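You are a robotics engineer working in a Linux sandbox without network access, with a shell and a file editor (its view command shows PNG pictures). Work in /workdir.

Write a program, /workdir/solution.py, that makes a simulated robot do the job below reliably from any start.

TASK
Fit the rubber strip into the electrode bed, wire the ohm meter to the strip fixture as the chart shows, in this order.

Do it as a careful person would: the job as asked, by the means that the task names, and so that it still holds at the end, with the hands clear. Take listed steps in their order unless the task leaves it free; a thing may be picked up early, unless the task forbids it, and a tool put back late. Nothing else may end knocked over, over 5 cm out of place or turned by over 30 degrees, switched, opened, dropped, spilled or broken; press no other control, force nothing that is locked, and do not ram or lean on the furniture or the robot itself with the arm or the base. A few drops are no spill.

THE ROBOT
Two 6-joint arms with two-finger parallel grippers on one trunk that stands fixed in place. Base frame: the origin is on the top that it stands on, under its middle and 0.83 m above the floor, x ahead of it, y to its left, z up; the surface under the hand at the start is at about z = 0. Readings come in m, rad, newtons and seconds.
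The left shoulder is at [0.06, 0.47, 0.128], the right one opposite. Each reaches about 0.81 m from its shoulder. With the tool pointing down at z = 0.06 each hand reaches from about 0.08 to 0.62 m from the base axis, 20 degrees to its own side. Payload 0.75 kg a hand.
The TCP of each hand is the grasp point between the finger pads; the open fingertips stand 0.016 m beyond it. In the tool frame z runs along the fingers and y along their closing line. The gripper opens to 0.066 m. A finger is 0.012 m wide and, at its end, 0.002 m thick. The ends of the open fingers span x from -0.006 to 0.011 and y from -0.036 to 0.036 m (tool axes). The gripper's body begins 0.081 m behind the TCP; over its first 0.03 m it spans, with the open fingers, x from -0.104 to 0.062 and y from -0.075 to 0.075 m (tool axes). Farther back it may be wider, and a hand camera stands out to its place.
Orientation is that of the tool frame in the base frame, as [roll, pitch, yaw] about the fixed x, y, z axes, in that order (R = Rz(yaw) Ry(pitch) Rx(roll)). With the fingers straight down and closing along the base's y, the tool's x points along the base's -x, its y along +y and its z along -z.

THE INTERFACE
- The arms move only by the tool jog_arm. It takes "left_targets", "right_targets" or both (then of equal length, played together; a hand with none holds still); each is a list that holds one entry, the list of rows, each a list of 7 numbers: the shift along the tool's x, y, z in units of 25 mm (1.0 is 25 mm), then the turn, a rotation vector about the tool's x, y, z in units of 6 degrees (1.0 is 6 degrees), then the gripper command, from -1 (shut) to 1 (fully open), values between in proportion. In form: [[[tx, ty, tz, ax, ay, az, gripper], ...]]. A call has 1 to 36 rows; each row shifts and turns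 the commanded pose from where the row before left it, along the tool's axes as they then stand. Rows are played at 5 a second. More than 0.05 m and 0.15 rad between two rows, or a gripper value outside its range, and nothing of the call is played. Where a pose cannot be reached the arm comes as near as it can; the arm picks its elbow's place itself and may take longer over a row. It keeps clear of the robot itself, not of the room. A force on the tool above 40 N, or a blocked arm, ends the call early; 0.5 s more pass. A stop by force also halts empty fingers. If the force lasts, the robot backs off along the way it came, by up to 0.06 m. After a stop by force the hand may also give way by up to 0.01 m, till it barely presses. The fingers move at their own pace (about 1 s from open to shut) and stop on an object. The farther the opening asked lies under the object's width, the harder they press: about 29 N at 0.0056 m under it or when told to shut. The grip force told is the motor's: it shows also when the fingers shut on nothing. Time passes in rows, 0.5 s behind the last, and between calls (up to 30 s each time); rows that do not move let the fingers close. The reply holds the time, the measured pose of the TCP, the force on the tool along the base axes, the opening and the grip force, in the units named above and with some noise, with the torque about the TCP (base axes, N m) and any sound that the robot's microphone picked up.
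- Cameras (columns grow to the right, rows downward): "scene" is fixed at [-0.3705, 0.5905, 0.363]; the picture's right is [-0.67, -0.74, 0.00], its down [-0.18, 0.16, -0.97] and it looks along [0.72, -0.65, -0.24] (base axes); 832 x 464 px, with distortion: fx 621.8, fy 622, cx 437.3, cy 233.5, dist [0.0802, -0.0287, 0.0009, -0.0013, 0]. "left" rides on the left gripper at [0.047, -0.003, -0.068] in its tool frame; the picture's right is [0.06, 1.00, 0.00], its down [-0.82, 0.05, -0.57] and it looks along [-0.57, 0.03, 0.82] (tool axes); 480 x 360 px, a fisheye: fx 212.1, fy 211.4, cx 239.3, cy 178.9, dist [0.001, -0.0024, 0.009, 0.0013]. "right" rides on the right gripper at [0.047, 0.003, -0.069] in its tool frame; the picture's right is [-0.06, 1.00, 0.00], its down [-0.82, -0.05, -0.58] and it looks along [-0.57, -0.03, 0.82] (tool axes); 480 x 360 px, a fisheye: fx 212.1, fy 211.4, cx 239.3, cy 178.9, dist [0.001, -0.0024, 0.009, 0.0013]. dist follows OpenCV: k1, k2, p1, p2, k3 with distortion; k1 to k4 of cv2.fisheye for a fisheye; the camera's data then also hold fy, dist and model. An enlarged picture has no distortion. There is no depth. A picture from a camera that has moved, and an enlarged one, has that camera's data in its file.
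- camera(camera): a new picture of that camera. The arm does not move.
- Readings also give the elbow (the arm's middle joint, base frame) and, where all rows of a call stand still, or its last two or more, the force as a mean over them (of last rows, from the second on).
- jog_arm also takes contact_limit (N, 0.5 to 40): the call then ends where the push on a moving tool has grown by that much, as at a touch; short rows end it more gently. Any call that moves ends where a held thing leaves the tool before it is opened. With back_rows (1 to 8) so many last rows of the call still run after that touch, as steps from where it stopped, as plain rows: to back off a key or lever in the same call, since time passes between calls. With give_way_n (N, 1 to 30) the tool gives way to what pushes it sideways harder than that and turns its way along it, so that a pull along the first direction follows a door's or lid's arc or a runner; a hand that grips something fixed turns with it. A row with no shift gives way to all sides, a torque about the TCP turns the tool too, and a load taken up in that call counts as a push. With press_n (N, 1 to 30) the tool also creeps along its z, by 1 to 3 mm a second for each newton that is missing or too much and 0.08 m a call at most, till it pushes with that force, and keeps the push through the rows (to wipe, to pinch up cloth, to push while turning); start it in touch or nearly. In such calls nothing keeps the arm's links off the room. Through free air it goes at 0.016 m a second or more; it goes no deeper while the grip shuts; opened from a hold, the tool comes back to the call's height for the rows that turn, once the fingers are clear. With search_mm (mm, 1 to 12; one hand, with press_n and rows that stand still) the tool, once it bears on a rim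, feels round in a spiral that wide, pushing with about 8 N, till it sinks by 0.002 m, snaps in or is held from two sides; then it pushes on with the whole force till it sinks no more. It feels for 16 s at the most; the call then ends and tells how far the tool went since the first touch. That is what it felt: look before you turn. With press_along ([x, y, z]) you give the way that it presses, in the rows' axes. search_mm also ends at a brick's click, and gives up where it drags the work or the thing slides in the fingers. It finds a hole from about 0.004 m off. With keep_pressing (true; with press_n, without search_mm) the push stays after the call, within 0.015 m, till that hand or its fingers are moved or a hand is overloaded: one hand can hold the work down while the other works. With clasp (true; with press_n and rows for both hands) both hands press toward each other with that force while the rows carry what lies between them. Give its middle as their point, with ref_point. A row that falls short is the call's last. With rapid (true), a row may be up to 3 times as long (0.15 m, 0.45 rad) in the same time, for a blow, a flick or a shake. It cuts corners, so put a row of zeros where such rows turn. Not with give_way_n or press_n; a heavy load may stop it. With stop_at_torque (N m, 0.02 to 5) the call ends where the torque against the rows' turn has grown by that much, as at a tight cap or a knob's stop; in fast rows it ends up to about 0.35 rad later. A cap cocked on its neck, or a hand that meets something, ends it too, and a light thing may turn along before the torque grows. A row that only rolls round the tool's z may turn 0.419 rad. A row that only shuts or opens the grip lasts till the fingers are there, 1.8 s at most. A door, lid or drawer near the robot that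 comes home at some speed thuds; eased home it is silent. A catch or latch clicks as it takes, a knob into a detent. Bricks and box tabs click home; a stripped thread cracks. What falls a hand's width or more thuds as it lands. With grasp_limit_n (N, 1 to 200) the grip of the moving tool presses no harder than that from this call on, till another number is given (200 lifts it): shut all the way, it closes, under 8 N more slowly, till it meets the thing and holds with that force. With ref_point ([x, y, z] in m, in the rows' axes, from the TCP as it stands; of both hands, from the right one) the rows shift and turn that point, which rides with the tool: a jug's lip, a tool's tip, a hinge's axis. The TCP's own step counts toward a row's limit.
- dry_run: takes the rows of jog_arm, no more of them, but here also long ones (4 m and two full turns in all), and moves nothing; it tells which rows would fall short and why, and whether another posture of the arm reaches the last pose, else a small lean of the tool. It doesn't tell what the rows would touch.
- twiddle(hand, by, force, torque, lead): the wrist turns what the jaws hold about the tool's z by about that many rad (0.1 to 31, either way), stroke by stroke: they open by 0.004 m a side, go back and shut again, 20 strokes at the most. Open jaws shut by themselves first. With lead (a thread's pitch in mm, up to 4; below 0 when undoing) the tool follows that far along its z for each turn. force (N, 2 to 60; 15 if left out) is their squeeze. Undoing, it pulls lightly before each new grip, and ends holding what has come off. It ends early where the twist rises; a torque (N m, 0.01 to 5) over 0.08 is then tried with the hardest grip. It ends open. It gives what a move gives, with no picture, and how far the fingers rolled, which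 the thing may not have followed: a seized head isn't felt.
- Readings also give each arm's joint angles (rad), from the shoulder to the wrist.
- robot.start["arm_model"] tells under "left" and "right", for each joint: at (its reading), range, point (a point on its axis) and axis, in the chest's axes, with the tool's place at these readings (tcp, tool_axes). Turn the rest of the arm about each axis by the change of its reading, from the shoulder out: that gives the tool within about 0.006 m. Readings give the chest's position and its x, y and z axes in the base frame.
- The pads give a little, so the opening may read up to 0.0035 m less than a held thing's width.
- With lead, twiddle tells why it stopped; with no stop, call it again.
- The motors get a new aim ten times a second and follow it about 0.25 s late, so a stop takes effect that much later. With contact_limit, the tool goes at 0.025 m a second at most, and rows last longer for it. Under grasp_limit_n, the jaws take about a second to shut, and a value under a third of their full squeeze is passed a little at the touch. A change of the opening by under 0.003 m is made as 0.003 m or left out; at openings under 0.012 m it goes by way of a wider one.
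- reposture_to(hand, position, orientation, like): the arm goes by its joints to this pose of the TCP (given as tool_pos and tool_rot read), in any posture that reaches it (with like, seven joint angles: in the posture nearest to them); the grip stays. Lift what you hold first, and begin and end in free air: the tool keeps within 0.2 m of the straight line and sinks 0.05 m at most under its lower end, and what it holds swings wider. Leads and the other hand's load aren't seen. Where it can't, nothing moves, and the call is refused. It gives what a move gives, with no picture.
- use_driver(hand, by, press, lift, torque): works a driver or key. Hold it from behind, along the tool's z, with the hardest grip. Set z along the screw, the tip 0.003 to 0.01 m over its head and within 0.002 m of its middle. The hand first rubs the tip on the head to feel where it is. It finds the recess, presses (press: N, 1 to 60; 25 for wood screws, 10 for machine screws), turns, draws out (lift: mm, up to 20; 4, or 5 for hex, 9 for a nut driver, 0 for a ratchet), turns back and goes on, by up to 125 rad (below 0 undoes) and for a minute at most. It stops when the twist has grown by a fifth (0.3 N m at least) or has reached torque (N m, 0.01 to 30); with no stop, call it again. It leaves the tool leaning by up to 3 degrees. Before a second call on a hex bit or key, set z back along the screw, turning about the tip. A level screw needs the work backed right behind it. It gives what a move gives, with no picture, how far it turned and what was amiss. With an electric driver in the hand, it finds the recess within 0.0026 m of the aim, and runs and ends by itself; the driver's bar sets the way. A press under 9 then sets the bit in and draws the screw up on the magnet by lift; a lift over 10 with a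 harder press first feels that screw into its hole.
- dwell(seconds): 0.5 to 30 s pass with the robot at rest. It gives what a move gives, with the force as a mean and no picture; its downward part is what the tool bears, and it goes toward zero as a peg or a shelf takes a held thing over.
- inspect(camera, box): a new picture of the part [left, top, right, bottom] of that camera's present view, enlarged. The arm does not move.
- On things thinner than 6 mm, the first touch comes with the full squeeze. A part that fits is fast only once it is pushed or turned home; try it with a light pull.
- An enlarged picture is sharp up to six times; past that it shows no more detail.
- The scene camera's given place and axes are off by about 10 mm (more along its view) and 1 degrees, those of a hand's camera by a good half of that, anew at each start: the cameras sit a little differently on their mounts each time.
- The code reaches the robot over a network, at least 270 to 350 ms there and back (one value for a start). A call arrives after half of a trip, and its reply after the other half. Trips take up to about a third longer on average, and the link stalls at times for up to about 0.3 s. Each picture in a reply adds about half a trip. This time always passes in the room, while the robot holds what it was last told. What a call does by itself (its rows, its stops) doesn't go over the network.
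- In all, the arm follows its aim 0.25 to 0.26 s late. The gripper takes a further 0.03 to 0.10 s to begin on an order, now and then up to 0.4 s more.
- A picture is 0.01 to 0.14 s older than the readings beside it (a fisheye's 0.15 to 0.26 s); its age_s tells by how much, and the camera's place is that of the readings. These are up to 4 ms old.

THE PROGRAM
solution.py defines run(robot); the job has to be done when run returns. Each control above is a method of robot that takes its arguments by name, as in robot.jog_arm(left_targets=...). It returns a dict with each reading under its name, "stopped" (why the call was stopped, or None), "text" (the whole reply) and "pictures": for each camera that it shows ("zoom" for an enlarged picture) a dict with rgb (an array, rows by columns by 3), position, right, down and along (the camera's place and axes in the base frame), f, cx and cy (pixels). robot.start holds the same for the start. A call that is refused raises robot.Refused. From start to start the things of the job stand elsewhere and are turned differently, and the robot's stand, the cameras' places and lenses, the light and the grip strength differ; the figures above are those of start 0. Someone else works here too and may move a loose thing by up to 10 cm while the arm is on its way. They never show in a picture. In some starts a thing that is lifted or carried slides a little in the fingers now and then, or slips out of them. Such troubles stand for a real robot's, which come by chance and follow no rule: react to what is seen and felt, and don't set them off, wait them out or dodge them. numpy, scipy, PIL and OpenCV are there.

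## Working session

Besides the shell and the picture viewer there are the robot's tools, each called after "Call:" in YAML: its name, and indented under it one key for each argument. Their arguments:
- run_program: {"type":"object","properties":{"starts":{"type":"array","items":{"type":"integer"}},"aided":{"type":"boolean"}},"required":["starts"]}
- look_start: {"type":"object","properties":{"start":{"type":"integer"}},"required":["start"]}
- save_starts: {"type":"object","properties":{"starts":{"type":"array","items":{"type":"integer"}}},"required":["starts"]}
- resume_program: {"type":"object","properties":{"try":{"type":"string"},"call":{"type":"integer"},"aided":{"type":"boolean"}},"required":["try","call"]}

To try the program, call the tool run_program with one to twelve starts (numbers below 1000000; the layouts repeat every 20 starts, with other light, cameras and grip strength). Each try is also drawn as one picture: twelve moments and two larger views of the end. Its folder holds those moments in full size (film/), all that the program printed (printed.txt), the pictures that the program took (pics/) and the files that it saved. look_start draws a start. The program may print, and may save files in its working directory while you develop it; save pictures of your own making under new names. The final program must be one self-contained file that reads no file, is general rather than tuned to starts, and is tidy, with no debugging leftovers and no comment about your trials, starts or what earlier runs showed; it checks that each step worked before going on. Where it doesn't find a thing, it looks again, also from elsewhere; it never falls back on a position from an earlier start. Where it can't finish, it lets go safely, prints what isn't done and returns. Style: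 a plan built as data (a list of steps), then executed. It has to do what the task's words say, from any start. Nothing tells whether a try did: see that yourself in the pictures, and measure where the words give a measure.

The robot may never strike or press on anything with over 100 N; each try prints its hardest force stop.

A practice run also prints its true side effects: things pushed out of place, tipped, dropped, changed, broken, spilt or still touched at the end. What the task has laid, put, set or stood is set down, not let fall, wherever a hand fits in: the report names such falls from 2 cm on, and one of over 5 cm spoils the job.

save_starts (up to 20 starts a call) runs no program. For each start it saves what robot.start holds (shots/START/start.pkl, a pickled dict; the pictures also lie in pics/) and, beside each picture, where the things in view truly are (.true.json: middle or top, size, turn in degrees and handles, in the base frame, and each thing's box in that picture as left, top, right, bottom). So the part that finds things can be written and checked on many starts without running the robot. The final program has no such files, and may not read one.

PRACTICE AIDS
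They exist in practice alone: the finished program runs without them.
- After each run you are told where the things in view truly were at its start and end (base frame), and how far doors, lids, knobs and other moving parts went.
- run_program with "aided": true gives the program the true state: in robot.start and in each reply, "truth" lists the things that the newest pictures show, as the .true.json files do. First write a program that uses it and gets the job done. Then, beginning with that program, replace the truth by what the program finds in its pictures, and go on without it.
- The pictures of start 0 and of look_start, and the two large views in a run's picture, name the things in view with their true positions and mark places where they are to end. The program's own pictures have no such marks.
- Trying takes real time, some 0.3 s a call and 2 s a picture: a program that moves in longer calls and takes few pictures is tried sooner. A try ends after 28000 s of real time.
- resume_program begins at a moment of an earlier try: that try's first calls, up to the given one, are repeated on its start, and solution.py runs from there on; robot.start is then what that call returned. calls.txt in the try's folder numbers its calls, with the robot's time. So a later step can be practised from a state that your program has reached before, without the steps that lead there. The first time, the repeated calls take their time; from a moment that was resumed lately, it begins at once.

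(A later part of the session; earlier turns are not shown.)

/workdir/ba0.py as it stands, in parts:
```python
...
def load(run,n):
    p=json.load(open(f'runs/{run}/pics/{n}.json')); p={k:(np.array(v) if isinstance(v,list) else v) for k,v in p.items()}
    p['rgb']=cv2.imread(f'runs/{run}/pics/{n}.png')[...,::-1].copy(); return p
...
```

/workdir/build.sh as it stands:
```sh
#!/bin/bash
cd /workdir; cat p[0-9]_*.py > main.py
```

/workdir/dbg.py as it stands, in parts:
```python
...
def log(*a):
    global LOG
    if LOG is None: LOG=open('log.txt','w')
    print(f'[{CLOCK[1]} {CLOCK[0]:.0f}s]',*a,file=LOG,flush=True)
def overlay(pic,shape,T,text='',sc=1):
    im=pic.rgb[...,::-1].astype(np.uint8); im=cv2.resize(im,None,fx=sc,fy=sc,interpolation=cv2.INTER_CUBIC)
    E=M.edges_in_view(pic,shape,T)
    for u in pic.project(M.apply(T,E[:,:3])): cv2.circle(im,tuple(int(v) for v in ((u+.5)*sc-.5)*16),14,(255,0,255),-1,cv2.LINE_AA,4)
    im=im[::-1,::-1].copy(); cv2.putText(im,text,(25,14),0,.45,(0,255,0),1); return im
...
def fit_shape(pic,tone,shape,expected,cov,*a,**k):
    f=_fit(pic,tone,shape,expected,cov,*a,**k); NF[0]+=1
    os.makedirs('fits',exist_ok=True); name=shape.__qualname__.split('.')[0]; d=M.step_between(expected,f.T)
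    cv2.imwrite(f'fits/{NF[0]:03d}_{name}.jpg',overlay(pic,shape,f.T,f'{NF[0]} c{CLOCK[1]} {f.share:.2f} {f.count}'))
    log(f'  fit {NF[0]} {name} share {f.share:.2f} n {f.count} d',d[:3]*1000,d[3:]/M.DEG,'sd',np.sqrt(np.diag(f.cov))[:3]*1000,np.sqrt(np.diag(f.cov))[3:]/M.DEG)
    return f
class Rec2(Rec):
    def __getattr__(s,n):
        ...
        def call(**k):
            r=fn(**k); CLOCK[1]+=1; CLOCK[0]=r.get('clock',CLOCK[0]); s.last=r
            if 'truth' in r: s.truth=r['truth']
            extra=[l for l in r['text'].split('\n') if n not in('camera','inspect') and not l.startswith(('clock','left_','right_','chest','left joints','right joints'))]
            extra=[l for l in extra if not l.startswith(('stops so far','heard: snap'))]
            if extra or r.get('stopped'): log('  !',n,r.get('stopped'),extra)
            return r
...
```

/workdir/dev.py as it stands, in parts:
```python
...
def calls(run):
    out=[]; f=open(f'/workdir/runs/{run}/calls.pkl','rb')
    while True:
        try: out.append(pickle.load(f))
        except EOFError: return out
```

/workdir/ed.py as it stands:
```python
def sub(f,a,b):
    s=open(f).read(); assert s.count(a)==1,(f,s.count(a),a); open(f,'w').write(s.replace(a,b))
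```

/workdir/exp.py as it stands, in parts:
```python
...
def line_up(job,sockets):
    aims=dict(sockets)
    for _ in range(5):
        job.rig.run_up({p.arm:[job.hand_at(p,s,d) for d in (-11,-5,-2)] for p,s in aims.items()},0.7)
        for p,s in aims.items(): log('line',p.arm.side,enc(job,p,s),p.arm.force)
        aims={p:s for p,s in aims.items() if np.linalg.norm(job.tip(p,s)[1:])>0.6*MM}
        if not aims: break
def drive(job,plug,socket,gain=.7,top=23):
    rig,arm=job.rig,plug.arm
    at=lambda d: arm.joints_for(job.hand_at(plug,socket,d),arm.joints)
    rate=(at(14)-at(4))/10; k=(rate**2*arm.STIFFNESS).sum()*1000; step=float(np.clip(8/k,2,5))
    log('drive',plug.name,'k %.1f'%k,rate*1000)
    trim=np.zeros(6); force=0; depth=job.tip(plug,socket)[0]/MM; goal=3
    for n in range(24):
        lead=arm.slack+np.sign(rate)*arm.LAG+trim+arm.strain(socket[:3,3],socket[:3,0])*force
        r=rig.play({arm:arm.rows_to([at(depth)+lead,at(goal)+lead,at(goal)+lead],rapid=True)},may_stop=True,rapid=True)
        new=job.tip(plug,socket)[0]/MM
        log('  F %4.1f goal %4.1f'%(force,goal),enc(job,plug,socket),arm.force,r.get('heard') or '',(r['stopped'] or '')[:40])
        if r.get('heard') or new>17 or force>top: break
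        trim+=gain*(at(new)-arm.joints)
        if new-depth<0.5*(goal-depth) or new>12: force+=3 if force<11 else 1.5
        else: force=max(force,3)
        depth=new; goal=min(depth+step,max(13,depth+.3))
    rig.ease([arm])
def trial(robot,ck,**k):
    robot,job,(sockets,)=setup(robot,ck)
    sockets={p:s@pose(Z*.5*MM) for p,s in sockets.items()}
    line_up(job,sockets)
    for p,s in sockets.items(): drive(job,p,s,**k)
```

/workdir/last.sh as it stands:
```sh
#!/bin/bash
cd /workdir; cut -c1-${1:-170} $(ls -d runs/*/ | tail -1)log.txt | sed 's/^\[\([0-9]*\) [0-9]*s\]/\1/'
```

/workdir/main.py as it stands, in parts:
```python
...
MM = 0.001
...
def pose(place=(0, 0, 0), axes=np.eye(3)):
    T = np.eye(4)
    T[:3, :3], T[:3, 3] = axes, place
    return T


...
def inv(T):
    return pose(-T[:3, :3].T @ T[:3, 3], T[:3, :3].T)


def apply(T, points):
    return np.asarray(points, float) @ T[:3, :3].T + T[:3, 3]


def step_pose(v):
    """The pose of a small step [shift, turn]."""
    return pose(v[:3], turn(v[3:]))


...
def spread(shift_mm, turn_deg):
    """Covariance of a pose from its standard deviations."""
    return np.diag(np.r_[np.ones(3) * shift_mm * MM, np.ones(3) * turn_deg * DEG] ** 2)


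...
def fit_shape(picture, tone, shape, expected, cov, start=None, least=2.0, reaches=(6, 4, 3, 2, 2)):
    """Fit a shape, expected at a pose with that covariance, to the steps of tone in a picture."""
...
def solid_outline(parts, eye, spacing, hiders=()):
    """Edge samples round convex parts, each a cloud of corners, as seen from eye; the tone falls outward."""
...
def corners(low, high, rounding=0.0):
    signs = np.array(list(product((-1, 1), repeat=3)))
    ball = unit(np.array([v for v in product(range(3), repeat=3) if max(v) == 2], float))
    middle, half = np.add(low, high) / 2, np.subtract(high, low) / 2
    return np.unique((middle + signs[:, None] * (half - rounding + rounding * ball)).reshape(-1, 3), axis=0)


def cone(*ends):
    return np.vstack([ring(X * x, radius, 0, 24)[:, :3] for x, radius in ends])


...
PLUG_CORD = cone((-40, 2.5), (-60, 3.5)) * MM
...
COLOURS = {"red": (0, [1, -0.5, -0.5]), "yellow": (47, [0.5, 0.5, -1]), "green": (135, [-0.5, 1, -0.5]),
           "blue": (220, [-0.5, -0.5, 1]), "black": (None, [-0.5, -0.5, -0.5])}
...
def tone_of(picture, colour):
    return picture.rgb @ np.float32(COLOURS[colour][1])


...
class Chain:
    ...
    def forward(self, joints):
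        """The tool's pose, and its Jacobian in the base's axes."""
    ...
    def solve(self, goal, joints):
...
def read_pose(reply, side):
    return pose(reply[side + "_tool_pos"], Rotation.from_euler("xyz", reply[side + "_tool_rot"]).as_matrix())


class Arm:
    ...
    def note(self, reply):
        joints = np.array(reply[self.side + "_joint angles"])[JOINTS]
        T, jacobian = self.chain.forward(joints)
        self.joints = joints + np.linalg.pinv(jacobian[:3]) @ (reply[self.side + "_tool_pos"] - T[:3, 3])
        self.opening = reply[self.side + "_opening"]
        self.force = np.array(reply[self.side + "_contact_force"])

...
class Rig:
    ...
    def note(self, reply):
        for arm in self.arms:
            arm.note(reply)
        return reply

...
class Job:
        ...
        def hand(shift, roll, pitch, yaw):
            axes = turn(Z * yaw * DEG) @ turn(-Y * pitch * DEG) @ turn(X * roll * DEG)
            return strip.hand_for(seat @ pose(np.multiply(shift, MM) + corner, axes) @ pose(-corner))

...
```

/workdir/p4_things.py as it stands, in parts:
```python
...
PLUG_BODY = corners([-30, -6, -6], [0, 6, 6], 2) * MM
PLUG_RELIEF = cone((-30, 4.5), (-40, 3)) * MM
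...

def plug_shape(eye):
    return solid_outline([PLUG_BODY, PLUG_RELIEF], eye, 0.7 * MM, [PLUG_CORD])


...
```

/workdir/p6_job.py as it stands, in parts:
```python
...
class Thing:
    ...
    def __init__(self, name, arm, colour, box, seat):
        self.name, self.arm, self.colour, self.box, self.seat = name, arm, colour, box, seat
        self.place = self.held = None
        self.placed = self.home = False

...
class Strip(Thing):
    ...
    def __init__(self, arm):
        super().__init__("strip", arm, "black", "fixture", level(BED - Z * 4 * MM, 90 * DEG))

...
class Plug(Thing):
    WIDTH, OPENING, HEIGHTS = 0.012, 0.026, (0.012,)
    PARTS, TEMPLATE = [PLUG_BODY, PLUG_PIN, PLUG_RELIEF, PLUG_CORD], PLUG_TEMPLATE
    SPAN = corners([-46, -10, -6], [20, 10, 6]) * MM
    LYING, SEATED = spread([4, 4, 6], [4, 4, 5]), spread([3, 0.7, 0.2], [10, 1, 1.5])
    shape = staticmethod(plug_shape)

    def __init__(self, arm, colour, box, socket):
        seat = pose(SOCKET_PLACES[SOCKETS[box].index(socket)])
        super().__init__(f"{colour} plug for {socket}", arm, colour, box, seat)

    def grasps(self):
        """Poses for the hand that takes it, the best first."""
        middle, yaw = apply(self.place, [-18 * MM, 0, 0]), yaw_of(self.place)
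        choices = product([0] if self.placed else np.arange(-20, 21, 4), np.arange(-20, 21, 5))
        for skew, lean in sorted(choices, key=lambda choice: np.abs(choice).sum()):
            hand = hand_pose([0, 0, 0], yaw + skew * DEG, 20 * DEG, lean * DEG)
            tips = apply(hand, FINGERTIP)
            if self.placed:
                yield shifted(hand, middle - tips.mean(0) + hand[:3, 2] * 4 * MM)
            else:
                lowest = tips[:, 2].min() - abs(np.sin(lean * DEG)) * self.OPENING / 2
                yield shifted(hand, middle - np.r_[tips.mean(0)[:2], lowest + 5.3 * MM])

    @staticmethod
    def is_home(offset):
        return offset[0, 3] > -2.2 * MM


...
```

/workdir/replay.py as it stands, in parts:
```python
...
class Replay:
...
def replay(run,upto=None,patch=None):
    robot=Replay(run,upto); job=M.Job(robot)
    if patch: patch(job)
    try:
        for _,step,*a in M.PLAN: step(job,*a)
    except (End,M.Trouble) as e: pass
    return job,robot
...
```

Call:
resume_program:
  try: "018_start19"
  call: 64
  aided: true

```text
start 19: the program ran to its end; ended at 176 s after 31 calls; force stops 0; side effects: fw red lead a is still touched; fw red lead b is still touched; picture: runs/020_start19/film.png
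truly, at the start (base frame, m): rubber strip middle [0.357, -0.181, 0.019], turned -105.0 degrees; electrode bed top [0.337, 0.04, 0.067], turned -90.0 degrees; blue lead middle [0.109, 0.077, 0.011]; blue plug middle [0.126, 0.315, 0.014], turned -4.0 degrees; blue plug middle [0.092, -0.162, 0.014], turned -4.0 degrees; red lead middle [0.141, 0.074, 0.011]; red plug middle [0.158, 0.313, 0.014], turned -4.0 degrees; red plug middle [0.124, -0.164, 0.014], turned -4.0 degrees; green lead middle [0.173, 0.072, 0.011]; green plug middle [0.19, 0.31, 0.014], turned -4.0 degrees; green plug middle [0.156, -0.166, 0.014], turned -4.0 degrees; black lead middle [0.205, 0.07, 0.011]; black plug middle [0.222, 0.308, 0.014], turned -4.0 degrees; black plug middle [0.188, -0.169, 0.014], turned -4.0 degrees; yellow lead middle [0.237, 0.067, 0.011]; yellow plug middle [0.254, 0.306, 0.014], turned -4.0 degrees
truly, at the end (base frame, m): rubber strip middle [0.338, 0.041, 0.07], turned -91.0 degrees; blue lead middle [0.109, 0.077, 0.011]; blue plug middle [0.127, 0.315, 0.014], turned -4.0 degrees; blue plug middle [0.093, -0.162, 0.014], turned -4.0 degrees; red lead middle [0.173, 0.213, 0.021]; red plug middle [0.291, 0.324, 0.032], turned -90.0 degrees; red plug middle [0.293, 0.104, 0.032], turned 90.0 degrees; green lead middle [0.174, 0.072, 0.011]; green plug middle [0.191, 0.31, 0.014], turned -4.0 degrees; green plug middle [0.157, -0.166, 0.014], turned -4.0 degrees; black lead middle [0.205, 0.07, 0.011]; black plug middle [0.223, 0.308, 0.014], turned -4.0 degrees; black plug middle [0.189, -0.169, 0.014], turned -4.0 degrees; yellow lead middle [0.237, 0.067, 0.011]; yellow plug middle [0.254, 0.306, 0.014], turned -4.0 degrees; yellow plug middle [0.22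, -0.171, 0.014], turned -4.0 degrees
```

```bash
cd /workdir && ./last.sh
```

```text
65 line left  -1.3   0.0  -0.2   0.2   0.2   0.1 [-3.3  2.3  0.2]
65 line right  -1.8   1.5  -1.1  -0.1   0.2  -0.1 [-2.  -9.7  0. ]
66 line right  -2.7   0.1  -1.1  -0.3  -0.0   0.2 [-2.4 -9.1  0.7]
67 line right  -1.5  -1.8  -4.1  -0.2   0.1  -0.2 [-0.1 -0.7  0.2]
68 line right  -2.4   0.5  -0.6  -0.2   0.0   0.2 [-1.1 -3.4 -0.2]
69 line right  -2.5   0.9   2.5   0.1  -0.2   0.1 [ -3.3 -10.    0. ]
69 drive red plug for FORCE + k 4.0 [-3.36  2.42 -2.29  0.85 -1.19 -3.81]
70   F  0.0 goal  3.0   0.3  -0.6  -0.4  -0.1   0.4   0.6 [-10.2   5.5   6. ]  
71   F  3.0 goal  2.3   0.3  -0.5  -0.4  -0.1   0.4   0.6 [-10.2   4.6   3.8]  
72   F  6.0 goal  2.3   0.3  -0.7  -0.6  -0.3   0.3   0.6 [-12.9   0.7   7.2]  
73   F  9.0 goal  2.3   3.1   0.5   0.4   0.4  -0.2  -0.6 [-5.8  0.9 -6.1]  
74   F  9.0 goal  5.1   5.0   0.3   0.9  -0.2  -0.4  -0.4 [-8.7  0.7 -4.3]  
75   F  9.0 goal  7.1   8.8   0.6   0.7   0.2  -0.4  -0.4 [-6.6  1.3 -4.8]  
76   F  9.0 goal 10.8  11.4   0.5   0.5   0.2  -0.3  -0.3 [-11.    3.    1.9]  
77   F  9.0 goal 13.0  12.9   0.5  -0.0  -0.4   0.4   1.0 [-18.9   6.4   7.9]  
78   F 12.0 goal 13.2  15.3   0.4  -0.1  -0.1   0.1   0.3 [-12.1   3.8   1.9]  
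79   F 13.5 goal 15.6  17.1   0.2   0.1   0.1   0.1  -0.1 [-18.6   3.4   3.5] snap 
80 drive red plug for A k 2.0 [-1.74  1.19 -2.26  0.56  0.47 -2.15]
81   F  0.0 goal  3.0   0.5  -0.1   1.3  -0.2   0.1   0.2 [-1.8 -6.1  1.3]  
82   F  3.0 goal  4.5   3.9   0.4  -0.2   0.1   0.2   0.3 [-4.7 -6.4 -1.2]  
83   F  3.0 goal  7.9   5.7   0.5  -0.5   0.1   0.2  -0.4 [-4.7 -6.1 -0.9]  
84   F  6.0 goal  9.7   6.2   0.6  -0.4   0.2  -0.0  -0.3 [-6.1  4.5  5.5]  
85   F  9.0 goal 10.1  10.5   0.4  -0.4   0.2  -0.3   0.4 [-8.5  2.5 -1.3]  
86   F  9.0 goal 13.0  11.3   0.7  -0.3  -0.1   0.1   0.4 [-10.   -4.9  -3.9]  
87   F 12.0 goal 13.0  11.3   0.7  -0.4  -0.1   0.3   0.3 [-11.9   3.1   2.3]  
88   F 13.5 goal 13.0  11.5   0.7  -0.4   0.3   0.2  -0.4 [-12.8   6.6   4.6]  
89   ! jog_arm stopped in row 3 (right hand): the arm was blocked; the commanded pose is now the measured one ['stopped in row 3 (right hand): the arm was blocked;
89   F 15.0 goal 13.0  11.5   0.7  -0.3   0.2   0.2  -0.0 [-0.4 -3.1  0.7]  stopped in row 3 (right hand): the arm w
90   ! jog_arm stopped in row 3 (right hand): the arm was blocked; the commanded pose is now the measured one ['stopped in row 3 (right hand): the arm was blocked;
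90   F 16.5 goal 13.0  11.5   0.7  -0.2   0.4   0.1   0.2 [-0.3 -2.8  0.3]  stopped in row 3 (right hand): the arm w
91   ! jog_arm stopped in row 3 (right hand): the arm was blocked; the commanded pose is now the measured one ['stopped in row 3 (right hand): the arm was blocked;
91   F 18.0 goal 13.0  12.1   0.0   0.8  -0.0   0.1   0.6 [0.8 0.2 1.5]  stopped in row 3 (right hand): the arm w
92   ! jog_arm stopped in row 3 (right hand): the arm was blocked; the commanded pose is now the measured one ['stopped in row 3 (right hand): the arm was blocked;
92   F 19.5 goal 13.0  14.5   0.0   1.0  -0.1  -0.1  -0.1 [1.3 4.9 1.1]  stopped in row 3 (right hand): the arm w
93   ! jog_arm stopped in row 3 (right hand): the arm was blocked; the commanded pose is now the measured one ['stopped in row 3 (right hand): the arm was blocked;
93   F 21.0 goal 14.8  14.5  -0.0   1.0   0.8  -0.4   0.2 [-0.9 -2.5  0.2]  stopped in row 3 (right hand): the arm w
94   ! jog_arm stopped in row 3 (right hand): the arm was blocked; the commanded pose is now the measured one ['stopped in row 3 (right hand): the arm was blocked;
94   F 22.5 goal 14.8  20.7   0.5   0.8  -0.6  -0.2  -0.4 [3.5 7.7 0.4] snap stopped in row 3 (right hand): the arm w
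```

```bash
cd /workdir && cat > t_bias0.py <<'E'
from replay import *
import sys,copy
out=[]
for run in sys.argv[2:]:
    robot=Replay(run); job=M.Job(robot); last={}
    vh,si,en=job.view_held,job.sight,job.enter
    def view_held(t,*a):
        h=t.held; p=vh(t,*a); last[t]=dict(pic=p,held0=h,eye0=p.eye.copy(),truth=robot.truth,n=robot.n); return p
    def enter(sockets):
        for p,s in sockets.items():
            out.append(dict(run=run,name=p.name,colour=p.colour,side=p.arm.side,socket=s,seat=p.seat,held=p.held,mount=p.arm.mount,opening=p.arm.opening,**last[p]))
        return en(sockets)
    job.view_held,job.enter=view_held,enter
    try:
        for _,step,*a in M.PLAN: step(job,*a)
    except (End,M.Trouble): pass
pickle.dump(out,open(sys.argv[1],'wb'))
E
(python t_bias0.py v/b1.pkl 018_start5 018_start19 >/dev/null & python t_bias0.py v/b2.pkl 018_start2 018_start14 > /dev/null; wait)
cat > t_bias.py <<'E'
from replay import *
S=pickle.load(open('v/b1.pkl','rb'))+pickle.load(open('v/b2.pkl','rb'))
print([t for t in S[0]['truth']])
for s in S:
    T=s['pic'].eye@M.inv(s['mount'])@s['held']; c=M.apply(T,[-.010,0,0]); 
    t=[t for t in s['truth'] if s['colour']+' plug' in t['name'] and np.linalg.norm(np.array(t['centre'])-c)<.03]
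    if not t: continue
    t=t[0]; pitch=-np.degrees(np.arcsin(T[2,0]))
    print(s['run'],s['n'],s['side'],s['colour'],'true-est z %.1f'%((t['centre'][2]-.032-(c[2]-s['socket'][2,3]))*1000),'sock z %.1f'%(s['socket'][2,3]*1000),'pitch est %.1f true %d'%(pitch,90-t['tilt']),'open %.1f'%(s['opening']*1000),'held',s['held'][:3,3]*1000)
E
python t_bias.py
```

```text
[{'name': 'rubber strip', 'centre': [0.388, -0.161, 0.07], 'size': [0.1, 0.02, 0.006], 'yaw': -90.0, 'tilt': 0, 'foot_top_z': [0.067, 0.073]}, {'name': 'electrode bed', 'top': [0.387, -0.16, 0.067], 'size': [0.102, 0.022], 'yaw': -90.0}, {'name': 'blue lead', 'centre': [0.157, 0.027, 0.011], 'corners': [[0.171, 0.239, 0.014], [0.171, 0.239, 0.014], [0.147, -0.184, 0.014], [0.147, -0.184, 0.014]], 'top_z': 0.014}, {'name': 'blue plug', 'centre': [0.172, 0.266, 0.014], 'size': [0.012, 0.012, 0.058], 'yaw': -3.0, 'tilt': 90, 'foot_top_z': [0.008, 0.02]}, {'name': 'blue plug', 'centre': [0.146, -0.211, 0.014], 'size': [0.012, 0.012, 0.058], 'yaw': -3.0, 'tilt': 90, 'foot_top_z': [0.008, 0.02]}, {'name': 'red lead', 'centre': [0.193, 0.012, 0.018], 'corners': [[0.286, -0.094, 0.03], [0.286, 0.122, 0.029], [0.166, 0.082, 0.015], [0.16, -0.064, 0.015]], 'top_z': 0.03}, {'name': 'red plug', 'centre': [0.313, 0.122, 0.03], 'size': [0.012, 0.012, 0.058], 'yaw': -89.0, 'tilt': 93, 'foot_top_z': [0.023, 0.038]}, {'name': 'red plug', 'centre': [0.313, -0.094, 0.03], 'size': [0.012, 0.012, 0.058], 'yaw': 90.0, 'tilt': 91, 'foot_top_z': [0.024, 0.037]}, {'name': 'green lead', 'centre': [0.223, 0.024, 0.011], 'corners': [[0.235, 0.235, 0.014], [0.235, 0.235, 0.014], [0.211, -0.188, 0.014], [0.211, -0.188, 0.014]], 'top_z': 0.014}, {'name': 'green plug', 'centre': [0.236, 0.262, 0.014], 'size': [0.012, 0.012, 0.058], 'yaw': -3.0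, 'tilt': 90, 'foot_top_z': [0.008, 0.02]}, {'name': 'green plug', 'centre': [0.209, -0.215, 0.014], 'size': [0.012, 0.012, 0.058], 'yaw': -3.0, 'tilt': 90, 'foot_top_z': [0.008, 0.02]}, {'name': 'black lead', 'centre': [0.255, 0.022, 0.011], 'corners': [[0.267, 0.233, 0.014], [0.267, 0.233, 0.014], [0.243, -0.19, 0.014], [0.243, -0.19, 0.014]], 'top_z': 0.014}, {'name': 'black plug', 'centre': [0.268, 0.26, 0.014], 'size': [0.012, 0.012, 0.058], 'yaw': -3.0, 'tilt': 90, 'foot_top_z': [0.008, 0.02]}, {'name': 'black plug', 'centre': [0.241, -0.217, 0.014], 'size': [0.012, 0.012, 0.058], 'yaw': -3.0, 'tilt': 90, 'foot_top_z': [0.008, 0.02]}, {'name': 'yellow lead', 'centre': [0.287, 0.02, 0.011], 'corners': [[0.299, 0.232, 0.014], [0.299, 0.232, 0.014], [0.275, -0.192, 0.014], [0.275, -0.192, 0.014]], 'top_z': 0.014}, {'name': 'yellow plug', 'centre': [0.3, 0.259, 0.014], 'size': [0.012, 0.012, 0.058], 'yaw': -3.0, 'tilt': 90, 'foot_top_z': [0.008, 0.02]}]
018_start5 61 left red true-est z -1.0 sock z 30.8 pitch est -2.1 true -3 open 10.9 held [-14.49   0.09  17.91]
018_start5 62 right red true-est z -0.8 sock z 30.2 pitch est -0.6 true -1 open 10.9 held [-15.15  -0.12  17.67]
018_start5 96 left yellow true-est z -0.5 sock z 30.4 pitch est -0.0 true -1 open 10.9 held [-14.56   0.11  17.94]
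018_start5 132 left green true-est z -1.0 sock z 30.3 pitch est 0.2 true 0 open 10.9 held [-13.66   0.1   18.28]
018_start5 133 right green true-est z -0.9 sock z 30.8 pitch est -3.4 true -4 open 10.9 held [-16.08  -0.06  18.38]
018_start5 185 left blue true-est z -0.6 sock z 30.0 pitch est 0.3 true -1 open 10.9 held [-14.97   0.09  18.15]
018_start5 186 right blue true-est z -0.4 sock z 30.6 pitch est 0.2 true -1 open 10.9 held [-14.81  -0.16  17.49]
018_start5 220 left black true-est z 0.0 sock z 30.1 pitch est -1.8 true -1 open 10.9 held [-15.55   0.39  18.62]
018_start5 221 right black true-est z -0.1 sock z 30.5 pitch est -0.4 true -1 open 10.9 held [-15.86  -0.31  18.19]
018_start19 63 left red true-est z -1.1 sock z 30.9 pitch est -0.4 true -1 open 10.8 held [-15.49   0.34  18.54]
018_start19 64 right red true-est z -0.5 sock z 30.6 pitch est 0.2 true -1 open 10.8 held [-14.22   0.01  17.58]
018_start19 91 right red true-est z -1.2 sock z 30.6 pitch est 0.1 true -1 open 10.8 held [-14.23  -0.02  17.57]
018_start19 153 left yellow true-est z -0.8 sock z 30.6 pitch est -0.4 true -1 open 10.8 held [-14.51   0.19  18.44]
018_start19 251 left yellow true-est z -1.1 sock z 31.0 pitch est 0.1 true -1 open 10.8 held [-13.53   0.15  20.75]
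018_start2 65 left red true-est z -1.0 sock z 30.9 pitch est 0.1 true -1 open 10.9 held [-13.29   0.34  17.11]
018_start2 66 right red true-est z -0.3 sock z 30.4 pitch est -0.2 true 0 open 10.9 held [-15.98  -0.13  18.45]
018_start2 99 left yellow true-est z -1.3 sock z 30.1 pitch est 0.0 true -1 open 10.9 held [-13.5    0.25  17.47]
018_start2 132 left green true-est z -1.3 sock z 30.2 pitch est 0.2 true -1 open 10.9 held [-14.4    0.26  17.78]
018_start2 133 right green true-est z 0.1 sock z 30.2 pitch est -0.3 true 0 open 10.9 held [-16.04  -0.26  18.91]
018_start2 167 left blue true-est z -1.1 sock z 30.0 pitch est -2.9 true -4 open 10.9 held [-14.95   0.29  17.18]
018_start2 168 right blue true-est z -0.4 sock z 30.3 pitch est 0.3 true 0 open 10.9 held [-14.07  -0.11  18.28]
018_start2 216 left black true-est z -0.5 sock z 29.9 pitch est -4.5 true -4 open 10.9 held [-16.06   0.22  17.31]
018_start2 217 right black true-est z -0.2 sock z 30.3 pitch est -2.4 true 0 open 10.9 held [-12.89  -0.17  18.17]
018_start2 249 left black true-est z 0.7 sock z 29.8 pitch est 2.0 true 3 open 10.9 held [-14.28   0.17  18.74]
018_start14 62 left red true-est z -0.7 sock z 30.5 pitch est -1.4 true -2 open 10.9 held [-13.86   0.2   17.32]
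018_start14 63 right red true-est z -1.1 sock z 30.5 pitch est 0.7 true 0 open 10.9 held [-15.65  -0.05  18.14]
018_start14 218 left yellow true-est z -1.2 sock z 30.5 pitch est 0.1 true -1 open 10.9 held [-15.99   0.22  19.05]
```

```bash
cd /workdir && cat > t_bias2.py <<'E'
from replay import *
from main import *
S=pickle.load(open('v/b1.pkl','rb'))+pickle.load(open('v/b2.pkl','rb'))
def test(name,shape,tone=tone_of,show=False):
    R=[];ims=[]
    for s in S:
        pic=s['pic']; hand=pic.eye@inv(s['mount'])
        f=fit_shape(pic,tone(pic,s['colour']),shape,inv(pic.eye)@hand@s['held'],spread([3,1.5,2],4)); T=pic.eye@f.T
        c=apply(T,[-.010,0,0]); t=[t for t in s['truth'] if s['colour']+' plug' in t['name'] and np.linalg.norm(np.array(t['centre'])-c)<.03][0]
        R.append(((t['centre'][2]-.032-(c[2]-s['socket'][2,3]))*1000,90-t['tilt']+np.degrees(np.arcsin(T[2,0])),f.share,s['colour']=='black'))
        if show and len(ims)<99:
            import dbg; ims.append(dbg.overlay(pic,shape,f.T,s['colour'],2)[200:800,300:660])
    R=np.array(R,float); b=R[:,3]>0
    print(name.ljust(20),'colour',R[~b,:3].mean(0),R[~b,:2].std(0),'black',R[b,:3].mean(0),R[b,:2].std(0))
    if show: cv2.imwrite('v/a.jpg',np.hstack([ims[k] for k in (0,2,3,5)])); cv2.imwrite('v/b.jpg',np.hstack([ims[k] for k in (7,8,21,22)]))
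def mk(h=6,r=2,back=-30,r0=4.5,r1=3,L=-40,front=0):
    body=corners([back,-h,-h],[front,h,h],r)*MM; rel=cone((back,r0),(L,r1))*MM
    return lambda eye: solid_outline([body,rel],eye,.7*MM,[PLUG_CORD])
if __name__=='__main__':
    test('base',mk(),show=True); test('h6.1',mk(6.1)); test('r1.5',mk(r=1.5)); test('r1',mk(r=1)); test('grow.1',mk(6.1,2,-30.1,4.6,3.1,-40.1,.1));test('relief',mk(r0=4.7,r1=3.2))
    test('max',mk(),lambda p,c: tone_of(p,c) if c=='black' else p.rgb.max(-1))
    test('sq',mk(),lambda p,c: tone_of(p,c) if c=='black' else (p.rgb**2/160)@np.float32(COLOURS[c][1]))
E
python t_bias2.py; python -c "
import cv2,numpy as np; cv2.imwrite('v/a.jpg',np.vstack([cv2.imread('v/a.jpg'),cv2.imread('v/b.jpg')]))"
```

```text
Traceback (most recent call last):
  File "/workdir/t_bias2.py", line 20, in <module>
    test('base',mk(),show=True); test('h6.1',mk(6.1)); test('r1.5',mk(r=1.5)); test('r1',mk(r=1)); test('grow.1',mk(6.1,2,-30.1,4.6,3.1,-40.1,.1));test('relief',mk(r0=4.7,r1=3.2))
    ~~~~^^^^^^^^^^^^^^^^^^^^^^^
  File "/workdir/t_bias2.py", line 9, in test
    c=apply(T,[-.010,0,0]); t=[t for t in s['truth'] if s['colour']+' plug' in t['name'] and np.linalg.norm(np.array(t['centre'])-c)<.03][0]
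                              ~~~~~~~~~~~~~~~~~~~~~~~~~~~~~~~~~~~~~~~~~~~~~~~~~~~~~~~~~~~~~~~~~~~~~~~~~~~~~~~~~~~~~~~~~~~~~~~~~~~~~~~~~~~^^^
IndexError: list index out of range
[ WARN:0@0.021] global loadsave.cpp:275 findDecoder imread_('v/b.jpg'): can't open/read file: check file path/integrity
Traceback (most recent call last):
  File "<string>", line 2, in <module>
    import cv2,numpy as np; cv2.imwrite('v/a.jpg',np.vstack([cv2.imread('v/a.jpg'),cv2.imread('v/b.jpg')]))
                                                  ~~~~~~~~~^^^^^^^^^^^^^^^^^^^^^^^^^^^^^^^^^^^^^^^^^^^^^^^
ValueError: all the input arrays must have same number of dimensions, but the array at index 0 has 3 dimension(s) and the array at index 1 has 2 dimension(s)
```

View /workdir/v/a.jpg

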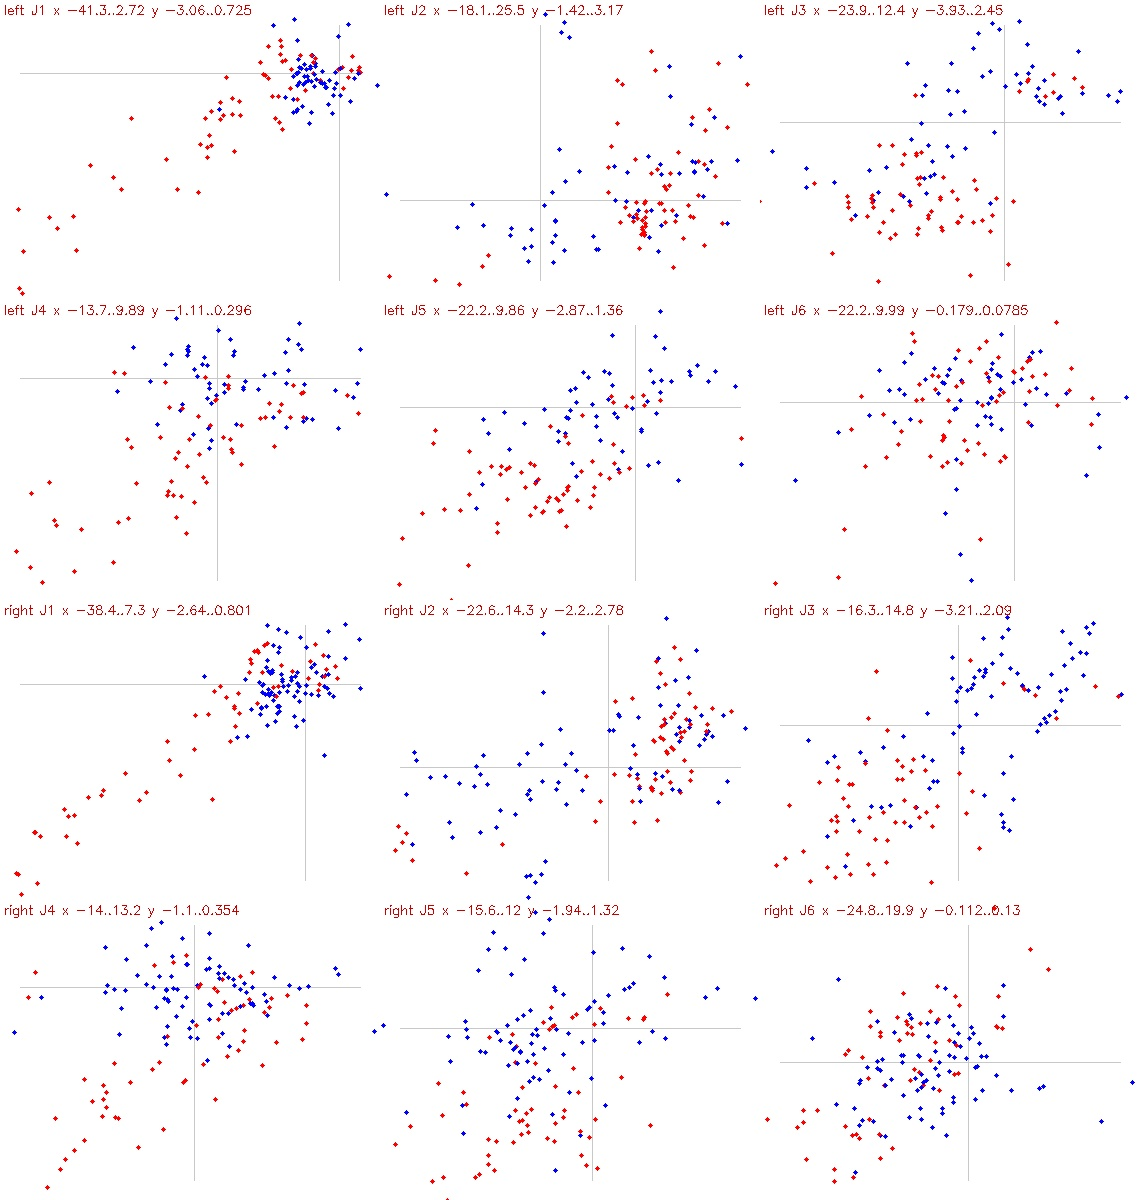

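```bash
cd /workdir && sed -i "s|^def test|S=[s for s in S if any(s['colour']+' plug' in t['name'] and np.linalg.norm(np.array(t['centre'])-s['socket'][:3,3])<.06 for t in s['truth'])]\ndef test|" t_bias2.py && python t_bias2.py && python -c "
import cv2,numpy as np; cv2.imwrite('v/a.jpg',np.vstack([cv2.imread('v/a.jpg'),cv2.imread('v/b.jpg')]))"
```

```text
base                 colour [-0.82 -0.72  1.  ] [0.36 0.47] black [0.06 1.03 1.  ] [0.33 1.05]
h6.1                 colour [-0.2  -0.13  0.99] [0.36 0.53] black [0.84 1.96 1.  ] [0.39 0.94]
r1.5                 colour [-0.31 -1.85  0.93] [0.37 0.43] black [0.73 0.   0.88] [0.33 0.94]
r1                   colour [ 0.23 -2.35  0.76] [0.45 0.77] black [ 1.31 -0.24  0.75] [0.39 1.65]
grow.1               colour [ 0.09 -0.29  1.  ] [0.39 0.58] black [1.04 1.52 1.  ] [0.42 1.  ]
relief               colour [-0.62 -0.95  0.89] [0.52 0.86] black [0.37 0.6  0.92] [0.33 1.1 ]
max                  colour [-1.41 -0.54  0.84] [1.3  1.85] black [0.06 1.03 1.  ] [0.33 1.05]
sq                   colour [-0.93 -0.72  0.99] [0.37 0.4 ] black [0.06 1.03 1.  ] [0.33 1.05]
```

View /workdir/v/a.jpg

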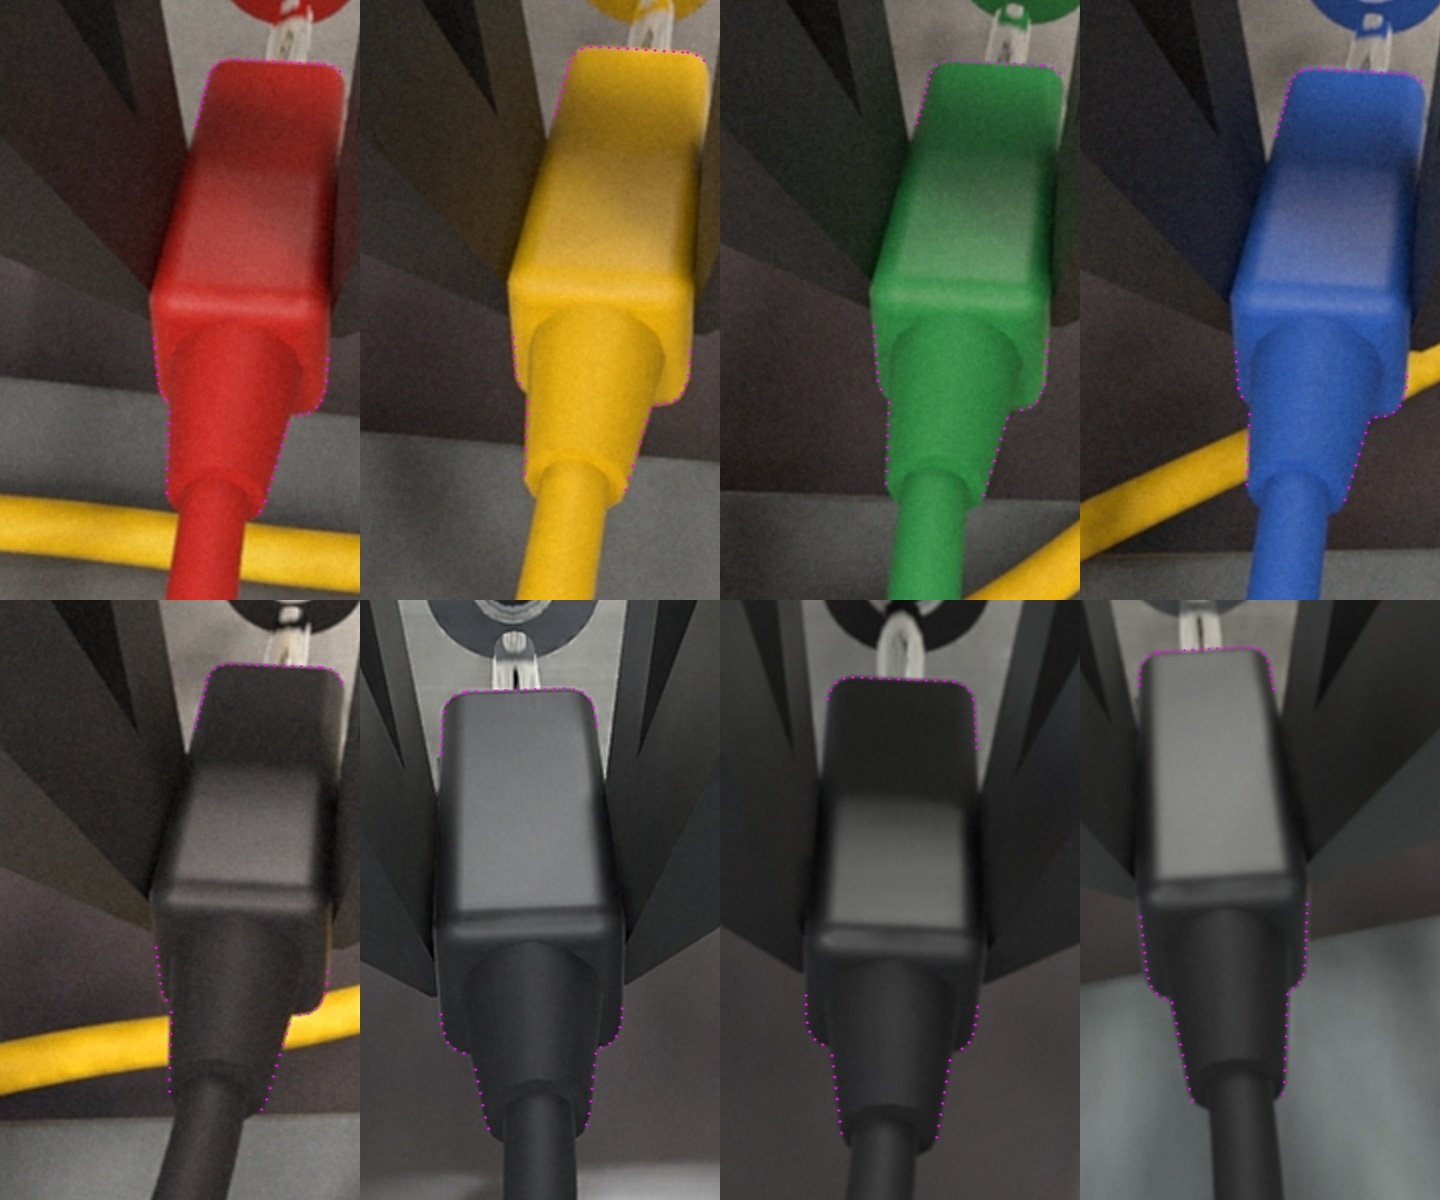

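```bash
cd /workdir && cat > t_k5.py <<'E'
import numpy as np, main as M, pickle, sys
from dev import calls
np.set_printoptions(precision=3,suppress=True,linewidth=200)
d,more,n=pickle.load(open(sys.argv[2],'rb')); side=sys.argv[3]; arm=getattr(d['rig'],side); aim=arm.aim
print('slack',arm.slack*1000,'q',arm.joints,'low',arm.chain.low,'high',arm.chain.high); q0=arm.joints.copy(); t0=0
f=lambda v,p='%6.1f':''.join(p%x for x in v)
for n,k,r in calls(sys.argv[1])[1:int(sys.argv[4])]:
    if n!='jog_arm' or side+'_targets' not in k: continue
    for row in k[side+'_targets'][0]: aim=aim@M.step_pose(np.r_[np.array(row[:3])*.025,np.array(row[3:6])*6*M.DEG])
    arm.note(r); qa=arm.chain.solve(aim,arm.joints); T,J=arm.chain.forward(arm.joints)
    tau=-J.T@np.r_[r[side+'_contact_force'],r[side+'_wrist_torque']]
    print('%.1f'%(r['clock']-t0),'q',f((arm.joints-q0)*1000),'| lead',f((qa-arm.joints)*1000),'| tau',f(tau,'%6.2f'),r['text'][:80]); t0=r['clock']
    if r['stopped']: aim=M.read_pose(r,side)
E
python t_k5.py 020_start19 ck/018_start19_enter0.pkl right 7; python t_k5.py 018_start19 ck/018_start19_enter0.pkl right 1 | head -0
```

```text
slack [-2.191 -0.426 -8.978  4.877  2.6   -6.206] q [ 1.341  0.822  0.951 -0.325  1.154  1.47 ] low [-3.054 -1.815  0.035 -3.054 -1.833 -3.054] high [3.054 1.222 3.107 3.054 2.199 3.054]
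126.8 q  -18.1  10.3 -20.4   6.7  -3.0 -27.0 | lead   -3.8   0.6   4.7   5.8  -3.4  -4.8 | tau   0.76 -0.69 -2.25  0.01 -1.76  0.03 clock: 126.8
left_tool_pos: [0.2682, 0.3285, 0.0435]
left_tool_rot: [3.101, 0.36
2.7 q  -16.0   4.2  -7.5   1.6  -7.0 -27.0 | lead   -5.6  -1.1   5.2   8.0  -6.4  -2.3 | tau   0.41 -0.26 -1.94 -0.03 -1.66  0.04 clock: 129.5
left_tool_pos: [0.2687, 0.328, 0.0439]
left_tool_rot: [3.103, 0.368
2.7 q  -19.4   3.9   3.5   3.8 -18.0 -20.0 | lead   -3.3  -4.2  -1.3   6.6   0.3  -6.9 | tau   0.11 -0.07 -0.23  0.08 -0.26  0.03 clock: 132.2
left_tool_pos: [0.2691, 0.3274, 0.0444]
left_tool_rot: [3.105, 0.37
2.6 q  -16.9   3.1  -7.4   3.4  -8.9 -28.0 | lead   -4.6  -6.7   6.2   6.2  -5.4  -1.4 | tau   0.02 -0.35 -0.87 -0.04 -0.61  0.03 clock: 134.8
left_tool_pos: [0.2691, 0.3273, 0.0444]
left_tool_rot: [3.106, 0.36
2.7 q  -15.6  -3.4  -3.7  -0.3  -9.4 -23.0 | lead   -6.4  -2.9   6.9   9.4  -7.8  -3.3 | tau   0.10 -0.74 -2.44 -0.23 -1.89  0.01 clock: 137.5
left_tool_pos: [0.2691, 0.3273, 0.0444]
left_tool_rot: [3.107, 0.36Exception ignored on flushing sys.stdout:
BrokenPipeError: [Errno 32] Broken pipe
```

```bash
cd /workdir
python - <<'E'
from ed import sub
sub('p4_things.py','''def plug_shape(eye):
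    return solid_outline([PLUG_BODY, PLUG_RELIEF], eye, 0.7 * MM, [PLUG_CORD])
''','''def plug_shape(eye, swell):
    return solid_outline([PLUG_BODY * [1, swell, swell], PLUG_RELIEF], eye, 0.7 * MM, [PLUG_CORD])
''')
sub('p6_job.py','''    shape = staticmethod(plug_shape)
''','')
sub('p6_job.py','''        super().__init__(f"{colour} plug for {socket}", arm, colour, box, seat)
''','''        super().__init__(f"{colour} plug for {socket}", arm, colour, box, seat)

    def shape(self, eye):
        """A bright colour bleeds a little over the outline."""
        return plug_shape(eye, 1.0 if self.colour == "black" else 1.022)
''')
sub('p6_job.py','lowest + 5.3 * MM','lowest + 4.7 * MM')
sub('exp.py','''    sockets={p:s@pose(Z*.5*MM) for p,s in sockets.items()}
''','''    for plug in sockets:
        picture=job.view_held(plug,apply(sockets[plug],[Z*0.012]))
''')
sub('exp.py',"for d in (-11,-5,-2)]","for d in (-11,-5.5,-2.5)]")
sub('dbg.py',"    log(f'  fit {NF[0]}","    if not os.path.exists('/workdir/quiet'): log(f'  fit {NF[0]}")
sub('dbg.py',"            if extra or r.get('stopped'): log('  !',n,r.get('stopped'),extra)","            if r.get('stopped') and 'blocked' in r['stopped']: pass\n            elif extra or r.get('stopped'): log('  !',n,extra)")
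sub('exp.py',"(r['stopped'] or '')[:40]","'B' if r['stopped'] else ''")
E
./build.sh; touch quiet; echo 018_start5_enter4 > which.txt
```

```text
(no output)
```

Call:
resume_program:
  try: "018_start5"
  call: 221
  aided: true

```text
start 5: the program ran to its end; ended at 449 s after 28 calls; force stops 0; side effects: fw black lead a is still touched; fw black lead b is still touched; picture: runs/021_start5/film.png
truly, at the start (base frame, m): rubber strip middle [0.396, -0.38, 0.019], turned -99.0 degrees; electrode bed top [0.387, -0.16, 0.067], turned -90.0 degrees; blue lead middle [0.159, 0.027, 0.011]; blue plug middle [0.172, 0.266, 0.014], turned -3.0 degrees; blue plug middle [0.146, -0.211, 0.014], turned -3.0 degrees; red lead middle [0.191, 0.025, 0.011]; red plug middle [0.204, 0.264, 0.014], turned -3.0 degrees; red plug middle [0.177, -0.213, 0.014], turned -3.0 degrees; green lead middle [0.223, 0.024, 0.011]; green plug middle [0.236, 0.262, 0.014], turned -3.0 degrees; green plug middle [0.209, -0.215, 0.014], turned -3.0 degrees; black lead middle [0.255, 0.022, 0.011]; black plug middle [0.268, 0.26, 0.014], turned -3.0 degrees; black plug middle [0.241, -0.217, 0.014], turned -3.0 degrees; yellow lead middle [0.287, 0.02, 0.011]; yellow plug middle [0.3, 0.259, 0.014], turned -3.0 degrees
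truly, at the end (base frame, m): rubber strip middle [0.392, -0.165, 0.07], turned -88.0 degrees; blue lead middle [0.236, -0.069, 0.02]; blue plug middle [0.354, 0.049, 0.032], turned -100.0 degrees; blue plug middle [0.345, -0.166, 0.032], turned 93.0 degrees; red lead middle [0.26, -0.004, 0.019]; red plug middle [0.369, 0.144, 0.032], turned -99.0 degrees; red plug middle [0.342, -0.102, 0.032], turned 93.0 degrees; green lead middle [0.261, -0.076, 0.022]; green plug middle [0.359, 0.081, 0.032], turned -99.0 degrees; green plug middle [0.347, -0.23, 0.032], turned 92.0 degrees; black lead middle [0.269, -0.077, 0.02]; black plug middle [0.348, 0.018, 0.032], turned -100.0 degrees; black plug middle [0.346, -0.198, 0.032], turned 93.0 degrees; yellow lead middle [0.285, -0.024, 0.016]; yellow plug middle [0.364, 0.113, 0.032], turned -100.0 degrees; yellow plug middle [0.343, -0.134, 0.032], turned 93.0 degrees
```

```bash
cd /workdir && ./last.sh; echo 018_start14_enter0 > which.txt
```

```text
224 line left  -2.5  -0.6  -0.8  -0.0   0.1   0.1 [-3.4  5.3 -0.6]
224 line right  -2.7  -0.4   0.5  -0.4  -0.0   0.0 [-1.8 -3.1  1.1]
225 line left  -3.8  -0.5  -0.6   0.1   0.2  -0.1 [-3.1  4.9 -0.2]
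226 line left  -1.3  -0.2   0.7  -0.0  -0.1   0.1 [-3.1  5.8  0.6]
227 line left  -2.9   1.1   0.3   0.1   0.1   0.0 [-3.   5.1  0.6]
228 line left  -1.9   0.4  -0.0  -0.3   0.1   0.1 [-3.1  5.5  0. ]
228 drive black plug for FORCE - k 4.1 [-1.67  1.86 -3.29  0.54  0.88 -2.25]
229   F  0.0 goal  3.0   2.9  -0.3   0.8  -0.1   0.1  -0.1 [-3.3  6.3 -0.6]  
230   F  3.0 goal  4.9   4.9  -0.3   0.4   0.0  -0.1  -0.2 [-4.5  4.6 -0.4]  
231   F  3.0 goal  6.9   6.8  -0.2   0.2  -0.0  -0.1  -0.1 [-7.2  9.   1.8]  
232   F  3.0 goal  8.8   7.4  -0.7   0.2   0.1   0.1   0.2 [-7.9  9.6  2.8]  
233   F  6.0 goal  9.4  12.0  -0.5   0.3  -0.3  -0.2  -0.1 [-6.5  1.1  1.6]  
234   F  6.0 goal 13.0  12.6  -0.6   0.1   0.3   0.1  -0.0 [-9.4  9.2  1.4]  
235   F  9.0 goal 13.0  13.4  -0.4   0.3   0.1   0.3   0.1 [-11.2   3.7   2. ]  
236   F 12.0 goal 13.7  14.5  -0.4   0.1  -0.2   0.1   0.5 [-14.3   4.4   3. ]  
237   F 13.5 goal 14.8  16.0  -0.7   0.2  -0.0   0.0  -0.6 [-13.2   1.7  -0.7]  
238   F 15.0 goal 16.3  18.0  -0.9   0.2  -0.4  -0.2  -0.3 [-12.   -0.5  -2.2] snap 
239 drive black plug for D k 2.7 [-2.34  1.7  -2.42  0.79 -0.09 -2.98]
240   F  0.0 goal  3.0   1.4   0.2  -0.3   0.3   0.3  -0.4 [-6.8 -7.4  1.9]  
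241   F  3.0 goal  4.4   1.5   0.3  -0.2   0.2   0.3  -0.3 [-10.5  -4.9   4.6]  
242   F  6.0 goal  4.5   5.6   0.0   0.5  -0.0  -0.6   0.3 [-7.4 -2.7 -1. ]  
243   F  6.0 goal  8.6  10.5  -0.1   0.7  -0.0  -0.4   0.6 [-6.2 -2.6 -2.3]  
244   F  6.0 goal 13.0  12.4   0.0   0.4   0.0   0.2  -0.5 [-11.7  -4.8   3.7]  
245   F  9.0 goal 13.0  13.5  -0.0   0.4   0.2   0.1  -0.4 [-12.7  -3.1   4.6]  
246   F 12.0 goal 13.8  13.8  -0.1   0.3   0.1   0.1  -0.2 [-15.9  -4.2   3.6]  
247   F 13.5 goal 14.1  14.1  -0.1   0.2  -0.1   0.1   0.2 [-18.4  -5.3   3.5]  
248   F 15.0 goal 14.4  18.1  -0.1   0.6   0.3  -0.3   0.0 [-14.9  -1.3   1.1] snap 
```

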